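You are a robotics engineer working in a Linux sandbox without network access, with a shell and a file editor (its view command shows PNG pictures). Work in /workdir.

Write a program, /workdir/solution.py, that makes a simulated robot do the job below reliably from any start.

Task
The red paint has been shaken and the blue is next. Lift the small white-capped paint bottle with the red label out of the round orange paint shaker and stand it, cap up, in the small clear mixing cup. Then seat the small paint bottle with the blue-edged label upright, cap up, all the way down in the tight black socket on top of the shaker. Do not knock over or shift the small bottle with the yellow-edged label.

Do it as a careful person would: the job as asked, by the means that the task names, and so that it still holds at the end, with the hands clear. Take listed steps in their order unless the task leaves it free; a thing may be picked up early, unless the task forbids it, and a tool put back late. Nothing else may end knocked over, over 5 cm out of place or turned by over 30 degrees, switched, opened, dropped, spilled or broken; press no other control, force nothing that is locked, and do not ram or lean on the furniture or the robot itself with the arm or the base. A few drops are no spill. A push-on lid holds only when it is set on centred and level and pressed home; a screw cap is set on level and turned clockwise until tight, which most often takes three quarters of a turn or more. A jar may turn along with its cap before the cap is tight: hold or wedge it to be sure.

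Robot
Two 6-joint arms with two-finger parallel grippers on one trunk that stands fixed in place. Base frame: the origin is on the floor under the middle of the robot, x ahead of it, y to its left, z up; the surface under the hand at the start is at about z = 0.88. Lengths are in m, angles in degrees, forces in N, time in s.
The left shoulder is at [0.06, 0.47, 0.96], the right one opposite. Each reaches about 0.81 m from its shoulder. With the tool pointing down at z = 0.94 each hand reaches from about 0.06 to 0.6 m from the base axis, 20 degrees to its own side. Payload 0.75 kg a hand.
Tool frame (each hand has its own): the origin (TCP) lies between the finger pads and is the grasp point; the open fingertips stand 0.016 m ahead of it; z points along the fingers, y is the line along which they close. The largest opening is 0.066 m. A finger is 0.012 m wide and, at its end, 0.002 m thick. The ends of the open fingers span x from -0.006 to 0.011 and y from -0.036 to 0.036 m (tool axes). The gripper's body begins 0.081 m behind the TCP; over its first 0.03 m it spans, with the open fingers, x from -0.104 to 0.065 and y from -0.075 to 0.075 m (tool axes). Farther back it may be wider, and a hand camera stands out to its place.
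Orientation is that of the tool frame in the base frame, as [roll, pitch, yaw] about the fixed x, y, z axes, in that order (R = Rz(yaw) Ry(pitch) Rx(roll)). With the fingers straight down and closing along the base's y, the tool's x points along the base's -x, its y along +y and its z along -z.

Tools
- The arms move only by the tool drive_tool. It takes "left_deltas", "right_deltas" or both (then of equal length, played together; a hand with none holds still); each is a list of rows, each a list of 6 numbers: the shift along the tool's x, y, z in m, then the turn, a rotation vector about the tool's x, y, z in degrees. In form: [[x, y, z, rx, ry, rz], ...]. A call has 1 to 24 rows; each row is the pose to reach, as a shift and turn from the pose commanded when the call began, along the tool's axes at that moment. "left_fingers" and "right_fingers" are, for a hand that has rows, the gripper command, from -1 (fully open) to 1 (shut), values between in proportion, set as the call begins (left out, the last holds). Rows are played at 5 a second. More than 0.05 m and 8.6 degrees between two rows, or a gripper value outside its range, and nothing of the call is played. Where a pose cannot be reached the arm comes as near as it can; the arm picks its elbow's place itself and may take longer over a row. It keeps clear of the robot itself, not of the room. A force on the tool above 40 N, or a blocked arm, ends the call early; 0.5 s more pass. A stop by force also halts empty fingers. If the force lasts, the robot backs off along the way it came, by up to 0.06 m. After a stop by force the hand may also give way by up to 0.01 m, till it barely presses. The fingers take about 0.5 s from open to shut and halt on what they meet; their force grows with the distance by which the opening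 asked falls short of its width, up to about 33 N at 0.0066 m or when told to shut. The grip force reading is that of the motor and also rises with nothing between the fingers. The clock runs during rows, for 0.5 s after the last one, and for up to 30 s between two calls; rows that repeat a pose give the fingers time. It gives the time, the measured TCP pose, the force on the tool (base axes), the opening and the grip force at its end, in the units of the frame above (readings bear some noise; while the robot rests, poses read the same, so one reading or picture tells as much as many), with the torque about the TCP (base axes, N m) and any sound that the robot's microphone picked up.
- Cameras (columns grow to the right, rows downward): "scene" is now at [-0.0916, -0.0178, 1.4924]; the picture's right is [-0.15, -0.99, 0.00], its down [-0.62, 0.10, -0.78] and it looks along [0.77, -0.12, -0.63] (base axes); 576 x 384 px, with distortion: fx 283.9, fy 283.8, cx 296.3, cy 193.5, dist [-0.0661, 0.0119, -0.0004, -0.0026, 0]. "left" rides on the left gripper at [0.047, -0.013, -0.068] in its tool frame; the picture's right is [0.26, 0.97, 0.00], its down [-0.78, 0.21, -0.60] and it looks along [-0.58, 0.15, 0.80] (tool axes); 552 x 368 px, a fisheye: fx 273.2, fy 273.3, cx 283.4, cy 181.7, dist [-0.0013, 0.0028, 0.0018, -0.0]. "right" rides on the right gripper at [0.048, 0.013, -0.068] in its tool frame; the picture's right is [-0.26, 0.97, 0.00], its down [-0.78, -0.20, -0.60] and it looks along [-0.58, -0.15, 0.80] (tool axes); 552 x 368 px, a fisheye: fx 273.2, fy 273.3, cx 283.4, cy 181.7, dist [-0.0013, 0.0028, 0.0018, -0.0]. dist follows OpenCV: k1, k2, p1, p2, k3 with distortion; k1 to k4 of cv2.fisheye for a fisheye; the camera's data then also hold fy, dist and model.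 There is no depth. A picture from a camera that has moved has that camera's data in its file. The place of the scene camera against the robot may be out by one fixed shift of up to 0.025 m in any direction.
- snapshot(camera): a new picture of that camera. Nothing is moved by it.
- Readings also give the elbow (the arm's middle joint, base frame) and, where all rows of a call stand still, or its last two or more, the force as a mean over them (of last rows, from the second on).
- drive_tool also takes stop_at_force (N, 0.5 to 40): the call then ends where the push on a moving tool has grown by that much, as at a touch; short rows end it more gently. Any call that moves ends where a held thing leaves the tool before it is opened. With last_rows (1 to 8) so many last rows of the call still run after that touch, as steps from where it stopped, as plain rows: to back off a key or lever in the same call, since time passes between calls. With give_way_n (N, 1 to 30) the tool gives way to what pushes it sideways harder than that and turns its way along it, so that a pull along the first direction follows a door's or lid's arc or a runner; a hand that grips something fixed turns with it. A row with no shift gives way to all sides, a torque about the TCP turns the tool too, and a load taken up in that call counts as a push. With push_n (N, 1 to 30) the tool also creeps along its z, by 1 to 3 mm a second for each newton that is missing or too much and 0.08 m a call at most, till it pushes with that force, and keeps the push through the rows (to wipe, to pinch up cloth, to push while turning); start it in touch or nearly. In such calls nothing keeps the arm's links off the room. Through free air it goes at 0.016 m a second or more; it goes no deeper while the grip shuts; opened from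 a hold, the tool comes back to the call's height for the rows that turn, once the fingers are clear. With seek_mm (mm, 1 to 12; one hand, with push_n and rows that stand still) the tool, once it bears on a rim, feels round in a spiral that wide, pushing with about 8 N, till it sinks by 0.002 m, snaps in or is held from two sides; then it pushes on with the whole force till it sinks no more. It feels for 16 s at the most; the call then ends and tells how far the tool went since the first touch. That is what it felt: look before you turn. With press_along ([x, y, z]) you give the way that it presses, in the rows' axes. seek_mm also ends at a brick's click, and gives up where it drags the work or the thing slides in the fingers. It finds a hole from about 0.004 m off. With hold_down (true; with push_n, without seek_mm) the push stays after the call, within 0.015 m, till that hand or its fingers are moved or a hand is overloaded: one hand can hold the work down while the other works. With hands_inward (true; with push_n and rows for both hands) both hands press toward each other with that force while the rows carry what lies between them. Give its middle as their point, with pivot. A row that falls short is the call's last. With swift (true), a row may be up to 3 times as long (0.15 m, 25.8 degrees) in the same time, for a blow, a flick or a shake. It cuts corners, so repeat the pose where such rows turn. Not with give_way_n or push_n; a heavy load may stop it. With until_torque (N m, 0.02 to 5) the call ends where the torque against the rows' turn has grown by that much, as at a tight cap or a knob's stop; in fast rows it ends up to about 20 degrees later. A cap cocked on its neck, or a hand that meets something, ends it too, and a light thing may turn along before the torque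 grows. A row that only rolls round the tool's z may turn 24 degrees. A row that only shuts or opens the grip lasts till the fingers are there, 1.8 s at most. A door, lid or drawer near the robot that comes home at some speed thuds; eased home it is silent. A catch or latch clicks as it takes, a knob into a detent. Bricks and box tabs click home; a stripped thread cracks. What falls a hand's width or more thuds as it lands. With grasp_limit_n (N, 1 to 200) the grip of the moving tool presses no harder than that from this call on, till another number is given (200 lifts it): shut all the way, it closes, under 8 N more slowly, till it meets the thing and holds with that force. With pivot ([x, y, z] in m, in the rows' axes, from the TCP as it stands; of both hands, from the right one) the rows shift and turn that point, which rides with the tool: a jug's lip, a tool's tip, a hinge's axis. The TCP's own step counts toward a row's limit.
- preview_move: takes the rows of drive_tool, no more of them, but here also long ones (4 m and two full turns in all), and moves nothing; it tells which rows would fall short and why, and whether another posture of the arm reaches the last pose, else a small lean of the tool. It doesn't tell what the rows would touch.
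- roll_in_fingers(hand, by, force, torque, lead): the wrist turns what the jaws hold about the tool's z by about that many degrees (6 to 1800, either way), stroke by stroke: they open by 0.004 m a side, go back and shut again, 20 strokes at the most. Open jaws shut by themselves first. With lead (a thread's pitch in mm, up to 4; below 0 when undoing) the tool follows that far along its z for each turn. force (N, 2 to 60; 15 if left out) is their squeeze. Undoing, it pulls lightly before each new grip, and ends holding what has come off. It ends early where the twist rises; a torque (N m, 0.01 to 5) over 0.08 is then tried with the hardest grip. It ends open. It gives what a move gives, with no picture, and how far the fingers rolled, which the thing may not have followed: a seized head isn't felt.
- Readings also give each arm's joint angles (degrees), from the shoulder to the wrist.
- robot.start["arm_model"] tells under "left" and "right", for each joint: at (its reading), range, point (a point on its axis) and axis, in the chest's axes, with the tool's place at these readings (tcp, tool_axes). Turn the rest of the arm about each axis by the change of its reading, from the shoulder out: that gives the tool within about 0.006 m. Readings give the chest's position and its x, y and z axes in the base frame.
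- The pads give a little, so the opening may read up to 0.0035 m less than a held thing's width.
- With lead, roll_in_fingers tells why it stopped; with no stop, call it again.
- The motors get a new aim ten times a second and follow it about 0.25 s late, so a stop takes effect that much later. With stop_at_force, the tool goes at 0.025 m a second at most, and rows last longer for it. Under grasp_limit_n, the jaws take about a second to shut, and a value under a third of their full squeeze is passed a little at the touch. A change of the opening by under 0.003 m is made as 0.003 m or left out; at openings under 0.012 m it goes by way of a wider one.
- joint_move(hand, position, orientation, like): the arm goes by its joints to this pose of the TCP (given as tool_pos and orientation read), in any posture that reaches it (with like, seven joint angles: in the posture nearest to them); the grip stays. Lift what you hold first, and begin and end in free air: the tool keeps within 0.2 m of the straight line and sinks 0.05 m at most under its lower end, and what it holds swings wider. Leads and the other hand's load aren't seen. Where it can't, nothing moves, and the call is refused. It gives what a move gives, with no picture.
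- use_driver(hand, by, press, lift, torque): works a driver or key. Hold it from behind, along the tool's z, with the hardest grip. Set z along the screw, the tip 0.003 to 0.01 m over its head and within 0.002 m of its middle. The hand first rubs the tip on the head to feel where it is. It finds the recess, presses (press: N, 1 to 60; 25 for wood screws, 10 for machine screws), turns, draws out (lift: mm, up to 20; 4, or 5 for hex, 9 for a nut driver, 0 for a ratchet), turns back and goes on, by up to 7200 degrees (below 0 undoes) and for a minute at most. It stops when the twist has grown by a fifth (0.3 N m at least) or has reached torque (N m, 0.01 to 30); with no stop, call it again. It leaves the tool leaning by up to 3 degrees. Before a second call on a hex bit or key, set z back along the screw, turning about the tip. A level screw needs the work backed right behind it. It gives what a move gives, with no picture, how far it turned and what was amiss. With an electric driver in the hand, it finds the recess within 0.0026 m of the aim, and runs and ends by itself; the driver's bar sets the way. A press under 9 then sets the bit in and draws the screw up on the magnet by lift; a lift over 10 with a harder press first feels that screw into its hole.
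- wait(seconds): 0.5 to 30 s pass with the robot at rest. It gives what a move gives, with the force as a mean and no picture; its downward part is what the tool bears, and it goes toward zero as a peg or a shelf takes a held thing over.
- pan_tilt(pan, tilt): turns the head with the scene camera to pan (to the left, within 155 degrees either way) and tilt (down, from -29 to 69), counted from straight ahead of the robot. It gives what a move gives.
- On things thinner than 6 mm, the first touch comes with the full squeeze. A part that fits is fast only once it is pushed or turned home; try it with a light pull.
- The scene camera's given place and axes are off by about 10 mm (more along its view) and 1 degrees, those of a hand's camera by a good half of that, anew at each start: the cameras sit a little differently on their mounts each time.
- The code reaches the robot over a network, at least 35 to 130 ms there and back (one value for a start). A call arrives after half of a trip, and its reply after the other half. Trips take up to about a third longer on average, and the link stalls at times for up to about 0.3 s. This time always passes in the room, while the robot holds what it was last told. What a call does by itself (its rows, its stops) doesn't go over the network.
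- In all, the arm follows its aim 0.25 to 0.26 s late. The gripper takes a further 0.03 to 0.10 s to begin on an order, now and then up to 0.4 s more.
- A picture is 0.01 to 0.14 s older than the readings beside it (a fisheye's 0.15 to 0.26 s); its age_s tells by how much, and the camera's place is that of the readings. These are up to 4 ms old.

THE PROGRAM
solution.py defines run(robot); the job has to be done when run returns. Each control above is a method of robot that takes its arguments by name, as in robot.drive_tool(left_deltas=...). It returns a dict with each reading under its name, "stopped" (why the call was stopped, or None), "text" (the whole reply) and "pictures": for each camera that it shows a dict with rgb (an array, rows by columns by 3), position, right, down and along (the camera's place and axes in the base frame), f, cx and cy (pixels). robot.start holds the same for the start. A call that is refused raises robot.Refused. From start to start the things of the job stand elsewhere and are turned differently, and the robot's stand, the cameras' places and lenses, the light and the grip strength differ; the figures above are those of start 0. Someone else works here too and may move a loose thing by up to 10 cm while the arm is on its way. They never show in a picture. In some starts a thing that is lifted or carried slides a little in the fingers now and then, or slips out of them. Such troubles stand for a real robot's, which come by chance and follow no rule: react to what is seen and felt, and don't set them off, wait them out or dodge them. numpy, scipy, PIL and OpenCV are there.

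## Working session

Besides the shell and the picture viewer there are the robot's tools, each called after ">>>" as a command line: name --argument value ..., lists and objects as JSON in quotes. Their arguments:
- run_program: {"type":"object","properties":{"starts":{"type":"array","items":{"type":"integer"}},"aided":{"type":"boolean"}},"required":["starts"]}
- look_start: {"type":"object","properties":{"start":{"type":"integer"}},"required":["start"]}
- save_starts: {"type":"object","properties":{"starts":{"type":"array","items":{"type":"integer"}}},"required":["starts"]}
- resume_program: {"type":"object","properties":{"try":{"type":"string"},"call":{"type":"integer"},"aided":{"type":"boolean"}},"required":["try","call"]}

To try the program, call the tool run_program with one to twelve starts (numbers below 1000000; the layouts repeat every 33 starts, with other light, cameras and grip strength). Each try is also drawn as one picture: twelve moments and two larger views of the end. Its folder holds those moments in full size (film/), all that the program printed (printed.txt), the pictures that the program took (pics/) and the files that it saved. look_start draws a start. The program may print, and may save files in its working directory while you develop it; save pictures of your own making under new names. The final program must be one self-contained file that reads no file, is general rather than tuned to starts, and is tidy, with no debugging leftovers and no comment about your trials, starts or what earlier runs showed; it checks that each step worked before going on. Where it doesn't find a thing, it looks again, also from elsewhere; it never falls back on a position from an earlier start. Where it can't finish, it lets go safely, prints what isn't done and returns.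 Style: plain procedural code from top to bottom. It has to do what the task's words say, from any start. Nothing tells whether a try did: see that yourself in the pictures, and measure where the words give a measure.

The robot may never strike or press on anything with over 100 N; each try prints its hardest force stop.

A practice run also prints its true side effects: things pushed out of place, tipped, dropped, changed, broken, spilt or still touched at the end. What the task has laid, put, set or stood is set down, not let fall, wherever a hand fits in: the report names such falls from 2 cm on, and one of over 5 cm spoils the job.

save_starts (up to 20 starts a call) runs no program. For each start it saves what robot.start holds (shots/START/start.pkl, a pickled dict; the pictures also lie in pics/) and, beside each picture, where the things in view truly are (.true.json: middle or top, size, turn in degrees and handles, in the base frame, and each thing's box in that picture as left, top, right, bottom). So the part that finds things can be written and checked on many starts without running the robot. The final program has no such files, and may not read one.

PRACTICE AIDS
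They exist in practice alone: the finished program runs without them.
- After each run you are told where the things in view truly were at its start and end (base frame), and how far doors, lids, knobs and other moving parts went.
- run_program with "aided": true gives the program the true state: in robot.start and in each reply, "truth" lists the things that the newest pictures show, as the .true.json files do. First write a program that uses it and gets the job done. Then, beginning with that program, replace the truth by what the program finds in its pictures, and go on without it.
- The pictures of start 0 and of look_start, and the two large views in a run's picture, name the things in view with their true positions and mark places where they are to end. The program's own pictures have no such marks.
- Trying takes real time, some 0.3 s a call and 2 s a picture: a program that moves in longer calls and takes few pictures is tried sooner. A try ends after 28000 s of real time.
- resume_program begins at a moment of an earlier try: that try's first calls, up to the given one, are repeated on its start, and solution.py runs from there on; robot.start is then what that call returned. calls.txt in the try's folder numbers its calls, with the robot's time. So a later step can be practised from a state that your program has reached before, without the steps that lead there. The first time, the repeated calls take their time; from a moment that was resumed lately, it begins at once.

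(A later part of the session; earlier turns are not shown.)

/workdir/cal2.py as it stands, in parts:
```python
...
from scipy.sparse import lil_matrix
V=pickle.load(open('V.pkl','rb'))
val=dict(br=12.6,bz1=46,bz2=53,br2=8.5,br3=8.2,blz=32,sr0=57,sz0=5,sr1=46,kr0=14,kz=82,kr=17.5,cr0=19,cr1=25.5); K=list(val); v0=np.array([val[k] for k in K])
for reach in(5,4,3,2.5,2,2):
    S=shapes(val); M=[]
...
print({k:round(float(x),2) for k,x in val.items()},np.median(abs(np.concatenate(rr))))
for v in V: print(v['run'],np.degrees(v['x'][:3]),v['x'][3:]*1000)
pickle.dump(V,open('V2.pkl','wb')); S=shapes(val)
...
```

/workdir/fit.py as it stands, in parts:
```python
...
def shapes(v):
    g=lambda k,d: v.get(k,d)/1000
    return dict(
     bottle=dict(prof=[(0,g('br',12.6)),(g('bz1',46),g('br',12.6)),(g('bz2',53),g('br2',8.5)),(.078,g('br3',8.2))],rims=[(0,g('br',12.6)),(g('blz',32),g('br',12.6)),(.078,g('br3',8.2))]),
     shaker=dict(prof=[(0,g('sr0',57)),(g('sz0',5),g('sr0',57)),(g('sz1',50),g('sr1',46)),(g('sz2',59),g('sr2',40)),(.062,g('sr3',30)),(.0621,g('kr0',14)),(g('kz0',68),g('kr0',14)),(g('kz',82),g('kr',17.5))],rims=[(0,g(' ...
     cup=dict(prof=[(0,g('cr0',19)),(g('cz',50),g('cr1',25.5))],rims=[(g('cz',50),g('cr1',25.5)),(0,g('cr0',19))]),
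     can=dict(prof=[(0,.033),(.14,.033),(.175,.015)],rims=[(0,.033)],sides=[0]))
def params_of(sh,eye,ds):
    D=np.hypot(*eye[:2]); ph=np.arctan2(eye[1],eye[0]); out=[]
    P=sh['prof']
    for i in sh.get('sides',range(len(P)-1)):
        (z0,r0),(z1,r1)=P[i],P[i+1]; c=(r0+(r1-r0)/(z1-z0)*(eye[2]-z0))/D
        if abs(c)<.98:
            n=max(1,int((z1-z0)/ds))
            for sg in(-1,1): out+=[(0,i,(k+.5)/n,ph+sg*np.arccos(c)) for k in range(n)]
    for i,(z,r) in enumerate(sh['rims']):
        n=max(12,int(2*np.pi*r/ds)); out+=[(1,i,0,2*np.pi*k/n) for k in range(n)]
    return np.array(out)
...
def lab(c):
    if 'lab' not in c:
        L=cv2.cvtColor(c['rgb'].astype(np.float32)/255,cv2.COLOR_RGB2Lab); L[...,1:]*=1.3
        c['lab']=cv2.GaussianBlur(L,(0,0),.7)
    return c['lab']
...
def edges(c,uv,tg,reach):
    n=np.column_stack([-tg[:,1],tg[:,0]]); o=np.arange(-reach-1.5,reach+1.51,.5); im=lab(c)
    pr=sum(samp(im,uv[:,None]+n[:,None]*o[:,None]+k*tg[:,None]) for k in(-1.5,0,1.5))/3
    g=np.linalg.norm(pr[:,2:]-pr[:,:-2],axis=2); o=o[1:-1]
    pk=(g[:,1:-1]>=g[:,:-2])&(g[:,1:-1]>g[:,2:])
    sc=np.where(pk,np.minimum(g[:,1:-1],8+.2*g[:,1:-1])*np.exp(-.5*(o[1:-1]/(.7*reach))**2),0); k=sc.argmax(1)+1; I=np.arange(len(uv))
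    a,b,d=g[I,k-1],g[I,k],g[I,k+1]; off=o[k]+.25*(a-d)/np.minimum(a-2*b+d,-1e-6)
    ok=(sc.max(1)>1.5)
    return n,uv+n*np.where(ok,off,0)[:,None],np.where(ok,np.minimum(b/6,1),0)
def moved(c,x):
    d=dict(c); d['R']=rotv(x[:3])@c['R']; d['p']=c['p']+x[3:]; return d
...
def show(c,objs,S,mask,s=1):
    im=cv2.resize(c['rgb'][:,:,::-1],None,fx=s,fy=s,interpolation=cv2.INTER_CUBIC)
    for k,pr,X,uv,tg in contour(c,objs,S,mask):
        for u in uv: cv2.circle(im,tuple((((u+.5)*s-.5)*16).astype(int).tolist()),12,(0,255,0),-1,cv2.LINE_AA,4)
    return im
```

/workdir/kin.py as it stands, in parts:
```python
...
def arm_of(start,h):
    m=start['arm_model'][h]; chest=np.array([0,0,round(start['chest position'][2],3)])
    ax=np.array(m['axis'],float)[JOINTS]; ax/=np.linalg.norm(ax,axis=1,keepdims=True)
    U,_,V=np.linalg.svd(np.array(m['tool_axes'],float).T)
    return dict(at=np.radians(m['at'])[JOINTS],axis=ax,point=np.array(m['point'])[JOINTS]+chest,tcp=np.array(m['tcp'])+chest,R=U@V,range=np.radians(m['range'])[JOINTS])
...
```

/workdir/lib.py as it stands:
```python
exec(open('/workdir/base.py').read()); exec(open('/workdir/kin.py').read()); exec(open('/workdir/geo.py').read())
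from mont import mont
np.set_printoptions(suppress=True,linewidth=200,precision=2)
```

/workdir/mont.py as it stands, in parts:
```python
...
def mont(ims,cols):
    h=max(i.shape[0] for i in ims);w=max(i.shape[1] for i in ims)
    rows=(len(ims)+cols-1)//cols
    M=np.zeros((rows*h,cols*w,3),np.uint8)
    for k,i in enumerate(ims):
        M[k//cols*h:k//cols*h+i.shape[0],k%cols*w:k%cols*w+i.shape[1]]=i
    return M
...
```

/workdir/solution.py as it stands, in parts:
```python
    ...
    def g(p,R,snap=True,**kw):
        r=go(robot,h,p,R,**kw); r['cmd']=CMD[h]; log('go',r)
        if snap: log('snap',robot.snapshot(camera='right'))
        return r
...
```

```bash
cd /workdir; python3 - <<'E'
s=open('fit.py').read()
s=s.replace("""(.0621,g('kr0',14)),(g('kz0',68),g('kr0',14)),(g('kz',82),g('kr',17.5))],rims=[(0,g('sr0',57)),(g('kz',82),g('kr',17.5))],sides=[1,6])""",
"""(.0621,.008),(g('kz0',68)-1e-4,.008),(g('kz0',68),g('kr0',14)),(g('kz',82),g('kr',17.5))],rims=[(0,g('sr0',57)),(g('kz',82),g('kr',17.5)),(g('kz0',68),g('kr0',14))],sides=[1,7],far=[1])""")
s=s.replace("""out+=[(1,i,0,2*np.pi*k/n) for k in range(n)]""","""out+=[(1,i,0,2*np.pi*k/n) for k in range(n) if i not in sh.get('far',[]) or np.cos(2*np.pi*k/n-ph)<.1]""")
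s=s.replace("o=np.arange(-reach-1.5,reach+1.51,.5); im=lab(c)","o=np.arange(-reach-1.5,reach+1.51,.5); im=space(c)")
s+='''
GAM=None
def space(c):
    if GAM is None: return lab(c)
    x=cv2.GaussianBlur((c['rgb'].astype(np.float32)/255)**GAM,(0,0),.7)*(100/(GAM*.6**(GAM-1)))
    return x@np.array([[.33,.33,.33],[.9,-.9,0],[.45,.45,-.9]],np.float32).T
'''
open('fit.py','w').write(s)
s=open('cal2.py').read()
s=s.replace("V=pickle.load(open('V.pkl','rb'))","import sys; GAM=float(sys.argv[1]); V=pickle.load(open('V2.pkl','rb'))").replace("kr0=14,kz=82,kr=17.5","kr0=16.5,kz0=68,kz=82,kr=18.5").replace("in(5,4,3,2.5,2,2)","in(4,3,2.5,2,2)")
s=s[:s.index("for v in V: print")]+"S=shapes(val); cv2.imwrite('v/m.png',mont([show(moved(V[i]['c'],V[i]['x']),V[i]['objs'],S,V[i]['mask'],4)[y:y+400,900:1350] for i,y in((5,0),(2,150),(7,400))],3))\n"
open('cal2b.py','w').write(s)
E
export OMP_NUM_THREADS=1 OPENBLAS_NUM_THREADS=1; python3 cal2b.py 1 & python3 cal2b.py 2.2; wait
```

```text
{'br': 13.1, 'bz1': 45.89, 'bz2': 52.29, 'br2': 8.79, 'br3': 8.34, 'blz': 31.82, 'sr0': 57.04, 'sz0': 5.23, 'sr1': 45.88, 'kr0': 16.24, 'kz0': 66.51, 'kz': 77.5, 'kr': 20.02, 'cr0': 20.05, 'cr1': 26.11} 0.150018875587899
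{'br': 13.18, 'bz1': 45.91, 'bz2': 52.34, 'br2': 8.88, 'br3': 8.51, 'blz': 31.49, 'sr0': 56.74, 'sz0': 3.63, 'sr1': 45.62, 'kr0': 15.89, 'kz0': 66.64, 'kz': 77.38, 'kr': 19.69, 'cr0': 20.19, 'cr1': 26.2} 0.17642982495334109
```

View /workdir/v/m.png

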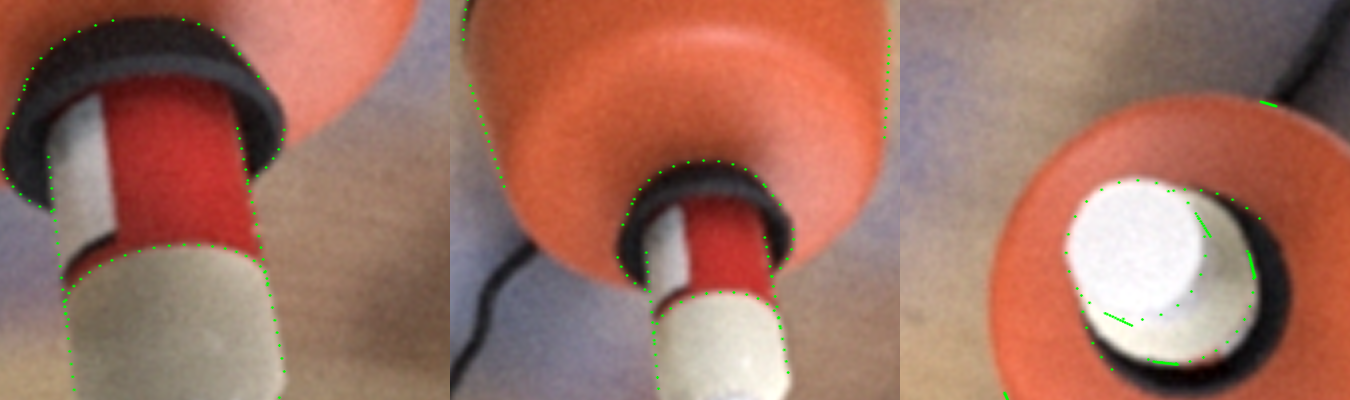

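```bash
mkdir -p /workdir/src; cd /workdir/src; cat > a_head.py <<'E'
"""Moves the red paint bottle from the shaker to the mixing cup, then seats the blue one.

Everything on the bench is round, so each thing is found by fitting its outline in the
pictures.  The same fits calibrate the arm and its camera while the job goes on.
Lengths are in m and angles in radians, unless a name or a comment says otherwise.
"""
from types import SimpleNamespace

import cv2
import numpy as np
from scipy.spatial.transform import Rotation

UP = np.array([0.0, 0.0, 1.0])
BENCH = 0.88
SEAT = BENCH + 0.071        # floor of the shaker's socket
CUP_FLOOR = BENCH + 0.004


def round_shape(profile, sides, rims, pale=()):
    """A body of revolution, given in mm as (height, radius).

    sides: the profile's segments that show an outline; rims: circles that show an edge,
    with a flag for those of which only the far half counts; pale: heights that are whitish.
    """
    rims = np.array(rims, float)
    return SimpleNamespace(profile=np.array(profile) / 1000, sides=sides, rims=rims[:, :2] / 1000,
                           far_only=rims[:, 2] > 0, pale=np.array(pale) / 1000)


BOTTLE = round_shape([(0, 13), (46, 13), (52.3, 8.8), (78, 8.4)], [0, 1, 2],
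                     [(0, 13, 0), (31.8, 13, 0), (78, 8.4, 0)], pale=(36, 42, 48, 58, 66, 74))
SHAKER = round_shape([(0, 57), (5.2, 57), (50, 45.9), (59, 40), (62, 30), (62.1, 8), (66.4, 8),
                      (66.5, 16.2), (77.5, 20)], [1, 7], [(0, 57, 0), (66.5, 16.2, 0), (77.5, 20, 1)])
CUP = round_shape([(0, 20), (50, 26)], [0], [(0, 20, 0), (50, 26, 0)], pale=(8, 18, 28, 38, 46))
CAN = round_shape([(0, 33), (148, 33), (178, 14), (197, 6)], [0], [(0, 33, 0)])

# Edges of a finger near its tip, in the tool frame, with y counted outward from the pad.
FINGER_EDGES = np.array([[(14.7, 17.9, -20), (7.4, 2.2, 16)], [(4, 0, 15.9), (-1.2, 0, 15.9)],
                         [(-2.9, 0.1, 14), (-16.7, 4, -24)]]) / 1000


E
cat > b_vision.py <<'E'
# ---------------------------------------------------------------- geometry

def turn(vector):
    return cv2.Rodrigues(np.asarray(vector, float))[0]


def turn_vector(matrix):
    return Rotation.from_matrix(matrix).as_rotvec()


def unit(v):
    return v / (np.linalg.norm(v, axis=-1, keepdims=True) + 1e-12)


def nearest_rotation(matrix):
    u, _, v = np.linalg.svd(np.asarray(matrix, float))
    return u @ v


def frame_on(axis):
    """A rotation whose third column is the axis."""
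    helper = np.eye(3)[0] if abs(axis[0]) < 0.9 else np.eye(3)[1]
    second = unit(np.cross(axis, helper))
    return np.column_stack([np.cross(second, axis), second, axis])


def angle_between(a, b):
    return np.arccos(np.clip(np.dot(unit(a), unit(b)), -1, 1))


def flat_distance(a, b):
    return float(np.hypot(a[0] - b[0], a[1] - b[1]))


# ---------------------------------------------------------------- pictures

def make_view(picture):
    """A picture with its camera and the images that the searches need."""
    rgb = cv2.GaussianBlur(picture['rgb'].astype(np.float32) / 255, (0, 0), 0.7)
    mix = np.array([[33, 33, 33], [90, -90, 0], [45, 45, -90]], np.float32)
    view = SimpleNamespace(
        p=np.array(picture['position'], float), lens=picture, rgb=rgb, opponent=rgb @ mix.T,
        R=nearest_rotation(np.column_stack([picture['right'], picture['down'], picture['along']])),
        masked=np.zeros(rgb.shape[:2], np.uint8))
    view.colours = colour_classes(rgb)
    return view


def colour_classes(rgb):
    """How pale, orange, red, blue and yellow each pixel is, judged against the bench's wood."""
    total = rgb.sum(2) + 0.05
    warm, green = (rgb[..., 0] - rgb[..., 2]) / total, rgb[..., 1] / total
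    wood = (warm > 0.11) & (warm < 0.3) & (green > 0.305) & (total > 0.8) & (rgb[..., 0] < 0.97)
    if wood.sum() > 2000:
        tint = np.median(rgb[wood], axis=0)
        rgb = rgb * (np.array([0.71, 0.58, 0.39], np.float32) / tint) * (tint.sum() / 1.68)
        total = rgb.sum(2) + 0.05
        warm, green = (rgb[..., 0] - rgb[..., 2]) / total, rgb[..., 1] / total

    def ramp(value, zero, one):
        return np.clip((value - zero) / (one - zero), 0, 1).astype(np.float32)

    return dict(pale=ramp(warm, 0.15, 0.10) * ramp(warm, -0.12, -0.06) * ramp(total, 0.6, 0.9),
                orange=ramp(warm, 0.24, 0.32) * ramp(green, 0.31, 0.29) * ramp(green, 0.17, 0.21),
                red=ramp(warm, 0.24, 0.34) * ramp(green, 0.23, 0.19),
                blue=ramp(warm, -0.03, -0.13),
                yellow=ramp(warm, 0.21, 0.29) * ramp(green, 0.32, 0.345),
                wood=ramp(abs(warm - 0.185), 0.08, 0.05) * ramp(green, 0.29, 0.31),
                warm=warm.astype(np.float32))


def project(view, points):
    q = (points - view.p) @ view.R
    lens, k = view.lens, view.lens['dist']
    if lens['model'] == 'fisheye':
        r = np.hypot(q[..., 0], q[..., 1]) + 1e-12
        t = np.arctan2(r, q[..., 2])
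        t2 = t * t
        scale = t * (1 + t2 * (k[0] + t2 * (k[1] + t2 * (k[2] + t2 * k[3])))) / r
        x, y = q[..., 0] * scale, q[..., 1] * scale
    else:
        depth = np.maximum(q[..., 2], 1e-3)
        a, b = q[..., 0] / depth, q[..., 1] / depth
        r2 = np.minimum(a * a + b * b, 3)
        scale = 1 + r2 * (k[0] + r2 * (k[1] + r2 * k[4]))
        x = a * scale + 2 * k[2] * a * b + k[3] * (r2 + 2 * a * a)
        y = b * scale + k[2] * (r2 + 2 * b * b) + 2 * k[3] * a * b
    return np.stack([lens['f'] * x + lens['cx'], lens['fy'] * y + lens['cy']], -1)


def sample(image, pixels, how=cv2.INTER_LINEAR):
    """The image's values at an array of (column, row) places of any shape."""
    flat = pixels.reshape(-1, 2).astype(np.float32)
    grid = np.resize(flat, (len(flat) // 1024 + 1, 1024, 2))
    values = cv2.remap(image, grid, None, how, borderMode=cv2.BORDER_REPLICATE)
    return values.reshape((-1,) + image.shape[2:])[:len(flat)].reshape(pixels.shape[:-1] + image.shape[2:])


def in_sight(view, pixels):
    height, width = view.masked.shape
    inside = (pixels > 3).all(-1) & (pixels < [width - 4, height - 4]).all(-1)
    return inside & (sample(view.masked, pixels, cv2.INTER_NEAREST) == 0)


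def image_normals(view, points, tangents):
    pixels = project(view, points)
    along = unit(project(view, points + 1e-4 * tangents) - pixels)
    return pixels, np.stack([-along[..., 1], along[..., 0]], -1)


def nearest_edges(view, pixels, normals, reach):
    """Looks along each normal for a colour edge; gives where it is and how much it counts."""
    steps = np.arange(-reach - 1, reach + 1.01, 0.5)
    line = pixels[:, None] + normals[:, None] * steps[:, None]
    along = normals[:, None, ::-1] * [1, -1]
    colours = sum(sample(view.opponent, line + k * along, cv2.INTER_CUBIC) for k in (-1.5, 0, 1.5)) / 3
    slope = np.linalg.norm(colours[:, 2:] - colours[:, :-2], axis=2)
    before, middle, after = slope[:, :-2], slope[:, 1:-1], slope[:, 2:]
    steps = steps[2:-2]
    merit = np.minimum(middle, 6 + 0.2 * middle) * np.exp(-(steps / reach) ** 2)
    merit *= (middle >= before) & (middle > after)
    best = np.arange(len(pixels)), merit.argmax(1)
    bend = np.minimum(before[best] - 2 * middle[best] + after[best], -1e-6)
    found = merit[best] > 1.0
    shift = found * (steps[best[1]] + 0.25 * (before[best] - after[best]) / bend)
    return pixels + normals * shift[:, None], found * np.minimum(middle[best] / 5, 1)


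# ---------------------------------------------------------------- round things in a picture

def covered(points, eye, solids):
    """Which points are hidden from the eye by solids, each given as (shape, foot, axis)."""
    path = points[:, None] + unit(eye - points)[:, None] * np.geomspace(0.002, 0.25, 48)[:, None]
    hidden = np.zeros(len(points), bool)
    for shape, foot, axis in solids:
        height = (path - foot) @ axis
        radius = np.linalg.norm(path - foot - height[..., None] * axis, axis=2)
        hidden |= (radius < np.interp(height, *shape.profile.T, left=0, right=0) - 0.0003).any(1)
    return hidden


def outline(view, shape, foot, axis, spacing):
    """The edges of a shape that face the camera, as points and tangents, so many pixels apart."""
    frame = frame_on(axis)
    eye = (view.p - foot) @ frame
    away, bearing = np.hypot(eye[0], eye[1]), np.arctan2(eye[1], eye[0])
    step = spacing * np.linalg.norm(eye - [0, 0, 0.04]) / view.lens['f']
    points, tangents = [], []
    for i in shape.sides:
        (z0, r0), (z1, r1) = shape.profile[i:i + 2]
        grazing = (r0 + (r1 - r0) / (z1 - z0) * (eye[2] - z0)) / (away + 1e-9)
        if abs(grazing) < 0.98:
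            count = max(1, int((z1 - z0) / step))
            for a in bearing + np.arccos(grazing) * np.array([-1, 1]):
                low, high = (np.array([r * np.cos(a), r * np.sin(a), z]) for z, r in ((z0, r0), (z1, r1)))
                points.append(low + (high - low) * (np.arange(count)[:, None] + 0.5) / count)
                tangents.append(np.tile(unit(high - low), (count, 1)))
    for (z, r), far_only in zip(shape.rims, shape.far_only):
        a = np.linspace(0, 2 * np.pi, max(8, int(5 * r / step)), endpoint=False)
        a = bearing + a[np.cos(a) < (0.1 if far_only else 2)]
        points.append(np.column_stack([r * np.cos(a), r * np.sin(a), z + 0 * a]))
        tangents.append(np.column_stack([-np.sin(a), np.cos(a), 0 * a]))
    points, tangents = np.vstack(points) @ frame.T + foot, np.vstack(tangents) @ frame.T
    facing = ~covered(points, view.p, [(shape, foot, axis)])
    return points[facing], tangents[facing]


def surface(view, shape, foot, axis, heights, bearings=(-0.6, 0, 0.6)):
    """Points on the side of a shape that faces the camera."""
    toward = unit(np.cross(axis, np.cross(view.p - foot, axis)))
    across = np.cross(axis, toward)
    return np.array([foot + z * axis + np.interp(z, *shape.profile.T) * (np.cos(a) * toward + np.sin(a) * across)
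                     for z in heights for a in bearings])


def colour_marks(view, shape, foot, axis):
    """Points at which a shape must show a colour, and the name of that colour."""
    if shape is SHAKER:
        return surface(view, shape, foot, axis, (0.015, 0.035, 0.055), (-1.1, -0.5, 0, 0.5, 1.1)), 'orange'
    return surface(view, shape, foot, axis, shape.pale), 'pale'


def search(view, shape, centre, radius, axes=(UP,), solids=(), count=3):
    """The likeliest poses of a shape whose foot is level with centre and within radius of it.

    Gives (score, foot, axis), best first; the score is 1 for a perfect match.
    """
    smooth = cv2.GaussianBlur(view.opponent, (0, 0), 0.8)
    slopes = [cv2.Sobel(smooth, cv2.CV_32F, *order) / 8 for order in ((1, 0), (0, 1))]
    distance = np.linalg.norm(view.p - centre)
    tile = min(2 * radius, 0.25 * distance)
    ticks = np.linspace(-tile / 2, tile / 2, int(tile * view.lens['f'] / distance / 1.7) + 2)
    shifts = np.stack(np.meshgrid(ticks, ticks, [0.0]), -1).reshape(-1, 3)
    tiles = int(np.ceil(2 * radius / tile - 1e-6))
    offsets = (np.arange(tiles) - (tiles - 1) / 2) * tile
    found = []
    for middle in centre + np.stack(np.meshgrid(offsets, offsets, [0.0]), -1).reshape(-1, 3):
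        if flat_distance(middle, centre) > radius + tile / 2:
            continue
        for axis in axes:
            marks, colour = colour_marks(view, shape, middle, axis)
            marks = marks[~covered(marks, view.p, solids)]
            pixels = project(view, marks + shifts[:, None])
            seen = in_sight(view, pixels) if len(marks) else np.zeros((len(shifts), 0), bool)
            if not seen.any():
                continue
            match = (sample(view.colours[colour], pixels) * seen).sum(1) / np.maximum(seen.sum(1), 8)
            feet, match = middle + shifts[match > 0.35], match[match > 0.35]
            if not len(feet):
                continue
            points, tangents = outline(view, shape, middle, axis, 3)
            keep = np.linspace(0, len(points) - 1, min(len(points), 70)).astype(int)
            least = 0.6 * len(keep)
            keep = keep[~covered(points[keep], view.p, solids)]
            if len(keep) < 10:
                continue
            normals = image_normals(view, points[keep], tangents[keep])[1]
            pixels = project(view, points[keep] - middle + feet[:, None])
            seen = in_sight(view, pixels)
            dx, dy = (sample(slope, pixels) for slope in slopes)
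            across = np.linalg.norm(dx * normals[:, :1] + dy * normals[:, 1:], axis=2)
            along = np.linalg.norm(dy * normals[:, :1] - dx * normals[:, 1:], axis=2)
            edge = np.maximum(across - along, 0) / (across + along + 1.0)
            score = 1.5 * match * (edge * seen).sum(1) / np.maximum(seen.sum(1), least)
            found += [(score[i], feet[i], axis) for i in np.argsort(-score)[:40]]
    best = []
    for candidate in sorted(found, key=lambda c: -c[0]):
        middle = candidate[1] + 0.035 * candidate[2]
        if len(best) < count and all(flat_distance(middle, f + 0.035 * a) > 0.02 for _, f, a in best):
            best.append(candidate)
    return best


def fit(view, shape, foot, axis, solids=(), spread=(0.015, 0.08), reaches=(5, 4, 3, 2, 2)):
    """Refines a pose on the picture's edges; spread tells how far it may shift and tilt.

    Gives the foot, the axis, their covariance (shift, then tilt) and the share of the
    visible outline that lies on an edge; or None if too little of the shape is in sight.
    """
    frame, start, x = frame_on(axis), foot + 0.04 * axis, np.zeros(5)
    prior = np.diag(1 / np.repeat(spread, [3, 2]) ** 2)

    def pose(x):
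        rotation = turn(frame[:, :2] @ x[3:]) @ frame
        return start + x[:3] - 0.04 * rotation[:, 2], rotation

    def misses(x):
        foot, rotation = pose(x)
        return ((project(view, local @ rotation.T + foot) - edges) * normals).sum(1)

    for reach in reaches:
        foot, rotation = pose(x)
        points, tangents = outline(view, shape, foot, rotation[:, 2], 2.5)
        pixels, normals = image_normals(view, points, tangents)
        seen = in_sight(view, pixels) & ~covered(points, view.p, solids)
        if seen.sum() < max(16, 0.25 * len(seen)):
            return None
        local, normals = (points[seen] - foot) @ rotation, normals[seen]
        edges, strength = nearest_edges(view, pixels[seen], normals, reach)
        for _ in range(3):
            miss = misses(x)
            jacobian = np.column_stack([(misses(x + 1e-5 * e) - miss) / 1e-5 for e in np.eye(5)])
            weight = strength / (1 + (3 * miss / reach) ** 2) ** 2
            information = jacobian.T @ (jacobian * weight[:, None])
            x = x - np.linalg.solve(information + prior, jacobian.T @ (weight * miss) + prior @ x)
    foot, rotation = pose(x)
    return SimpleNamespace(foot=foot, axis=rotation[:, 2], seen=seen.mean(),
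                           covariance=np.linalg.inv(information + 0.01 * prior),
                           quality=np.mean((abs(misses(x)) < 0.8) & (strength > 0.3)))


def label_colour(view, foot, axis, solids=()):
    """'red', 'blue' or 'yellow' by the label's coloured edges, or None if they don't show."""
    bands = [surface(view, BOTTLE, foot, axis, heights, np.linspace(-0.9, 0.9, 9))
             for heights in ((0.001, 0.002, 0.003), (0.0285, 0.0297, 0.031))]
    shares = dict(red=0.0, blue=0.0, yellow=0.0)
    for points in bands:
        pixels = project(view, points)
        seen = (in_sight(view, pixels) & ~covered(points, view.p, solids)).reshape(3, -1)
        for name in shares:
            shares[name] += (sample(view.colours[name], pixels).reshape(3, -1) * seen).max(0).mean()
    first, second = sorted(shares, key=shares.get, reverse=True)[:2]
    return first if shares[first] > 0.15 + 2 * shares[second] else None


E
cd ..; cat > t1.py <<'E'
import pickle,json,glob,sys,time
exec(open('src/a_head.py').read()); exec(open('src/b_vision.py').read())
np.set_printoptions(suppress=True,linewidth=200,precision=2)
for n in range(33):
    try: s=pickle.load(open(f'shots/{n}/start.pkl','rb'))
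    except: continue
    T=json.load(open(f'shots/{n}/pics/000_scene.true.json'))['things']
    S=np.array([t for t in T if t['name']=='vortex cup'][0]['top']); S[2]=BENCH
    C=np.array([t for t in T if t['name']=='funnel cup'][0]['top']); C[2]=BENCH
    t0=time.time(); v=make_view(s['pictures']['scene'])
    r=search(v,SHAKER,np.array([.5,0,BENCH]),.4); off=r[0][1]-S
    o='%2d S %s %s'%(n,np.array([x[0] for x in r]),(off[:2]*1e3).round())
    sol=[(SHAKER,r[0][1],UP)]
    rb=search(v,BOTTLE,r[0][1]+[-.1,0,0],.25,solids=sol,count=4)
    o+=' | B '+' '.join('%.2f%s'%(sc,'b' if flat_distance(f-off,S+[-.115,0,0])<.012 else 'y' if flat_distance(f-off,S+[-.115,-.06,0])<.012 else '?') for sc,f,a in rb)
    rc=search(v,CUP,r[0][1]+[-.1,.1,0],.3,solids=sol,count=3)
    o+=' | C '+' '.join('%.2f%s'%(sc,'c' if flat_distance(f-off,C)<.012 else '?') for sc,f,a in rc)
    print(o,'%.1fs'%(time.time()-t0))
E
export OMP_NUM_THREADS=1 OPENBLAS_NUM_THREADS=1; python3 t1.py
```

```text
 0 S [0.74 0.52 0.3 ] [20. -7.] | B 0.89b 0.86y 0.74? 0.59? | C 0.78c 0.51? 0.50? 0.5s
 1 S [0.74 0.55 0.37] [41.  8.] | B 0.86y 0.72b 0.69? 0.66? | C 0.91? 0.48? 0.44? 0.4s
 2 S [0.77 0.57 0.17] [10. -6.] | B 0.78y 0.77? 0.73b 0.62? | C 0.94c 0.56? 0.51? 0.8s
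 3 S [0.7  0.49 0.34] [ 20. -35.] | B 0.74b 0.71y 0.57? 0.55? | C 0.87c 0.70? 0.54? 0.5s
 4 S [0.73 0.56 0.34] [37.  2.] | B 0.76b 0.73? 0.72y 0.64? | C 0.92c 0.60? 0.52? 0.5s
 6 S [0.75 0.61 0.33] [19. -3.] | B 0.79b 0.77y 0.74? 0.63? | C 0.91c 0.57? 0.52? 0.5s
 7 S [0.71 0.52 0.22] [27.  6.] | B 0.81y 0.76b 0.71? 0.67? | C 0.84c 0.50? 0.50? 0.7s
 8 S [0.75 0.55 0.26] [ 9. -1.] | B 0.77b 0.76y 0.74? 0.59? | C 0.81c 0.54? 0.52? 0.5s
 9 S [0.74 0.62 0.35] [44.  4.] | B 0.80b 0.79y 0.74? 0.65? | C 0.91? 0.59? 0.52? 0.7s
10 S [0.73 0.55 0.33] [29. 23.] | B 0.75y 0.69? 0.69b 0.68? | C 0.87c 0.72? 0.68? 0.5s
11 S [0.77 0.55 0.28] [  5. -12.] | B 0.87y 0.83b 0.72? 0.56? | C 0.92c 0.54? 0.52? 0.6s
13 S [0.79 0.52 0.28] [ 6. -7.] | B 0.86y 0.79b 0.74? 0.64? | C 0.94c 0.51? 0.50? 0.8s
14 S [0.8  0.57 0.17] [-2.  8.] | B 0.80b 0.80y 0.79? 0.64? | C 0.82c 0.63? 0.59? 1.0s
15 S [0.82 0.57 0.33] [5. 4.] | B 0.77b 0.75? 0.75y 0.60? | C 0.87c 0.56? 0.54? 1.0s
16 S [0.8  0.54 0.3 ] [15. 14.] | B 0.84b 0.83y 0.68? 0.54? | C 0.85c 0.54? 0.53? 1.1s
17 S [0.77 0.41 0.27] [ 9. 10.] | B 0.77y 0.74? 0.72b 0.56? | C 0.95c 0.58? 0.57? 0.7s
18 S [0.76 0.55 0.19] [ 20. -12.] | B 0.81b 0.78y 0.71? 0.58? | C 0.90c 0.56? 0.53? 1.1s
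19 S [0.72 0.56 0.21] [ 34. -15.] | B 0.88y 0.79b 0.75? 0.59? | C 0.91? 0.50? 0.49? 0.9s
20 S [0.74 0.54 0.14] [29.  1.] | B 0.81b 0.79y 0.66? 0.62? | C 0.95c 0.54? 0.53? 0.9s
21 S [0.71 0.49 0.33] [ 17. -10.] | B 0.79b 0.74? 0.72y 0.59? | C 0.85c 0.58? 0.57? 0.4s
22 S [0.82 0.56 0.28] [32. -5.] | B 0.79b 0.74y 0.68? 0.60? | C 0.92c 0.55? 0.54? 0.4s
23 S [0.73 0.48 0.28] [ 36. -24.] | B 0.86y 0.86b 0.75? 0.64? | C 0.87c 0.50? 0.50? 0.4s
24 S [0.72 0.46 0.27] [-18.  -3.] | B 0.79y 0.75b 0.69? 0.68? | C 0.90c 0.55? 0.50? 0.4s
25 S [0.72 0.52 0.29] [  6. -23.] | B 0.81y 0.73? 0.72b 0.59? | C 0.90c 0.54? 0.48? 0.5s
26 S [0.79 0.45 0.26] [10. -4.] | B 0.80b 0.79y 0.69? 0.67? | C 0.87c 0.69? 0.56? 0.4s
27 S [0.75 0.55 0.32] [ 9. 12.] | B 0.79y 0.72? 0.69b 0.52? | C 0.84c 0.57? 0.52? 0.5s
28 S [0.76 0.52 0.27] [ 8. 30.] | B 0.79y 0.71b 0.69? 0.62? | C 0.95c 0.54? 0.54? 0.7s
29 S [0.78 0.51 0.17] [-3.  4.] | B 0.85b 0.80y 0.74? 0.59? | C 0.89c 0.47? 0.46? 0.7s
30 S [0.68 0.54 0.34] [45. -5.] | B 0.73b 0.72y 0.71? 0.59? | C 0.93c 0.49? 0.48? 0.5s
31 S [0.77 0.58 0.35] [11.  4.] | B 0.81y 0.77b 0.75? 0.67? | C 0.90c 0.48? 0.46? 0.6s
32 S [0.78 0.53 0.28] [ 6. 18.] | B 0.87b 0.85y 0.83? 0.64? | C 0.93c 0.56? 0.52? 0.7s
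```

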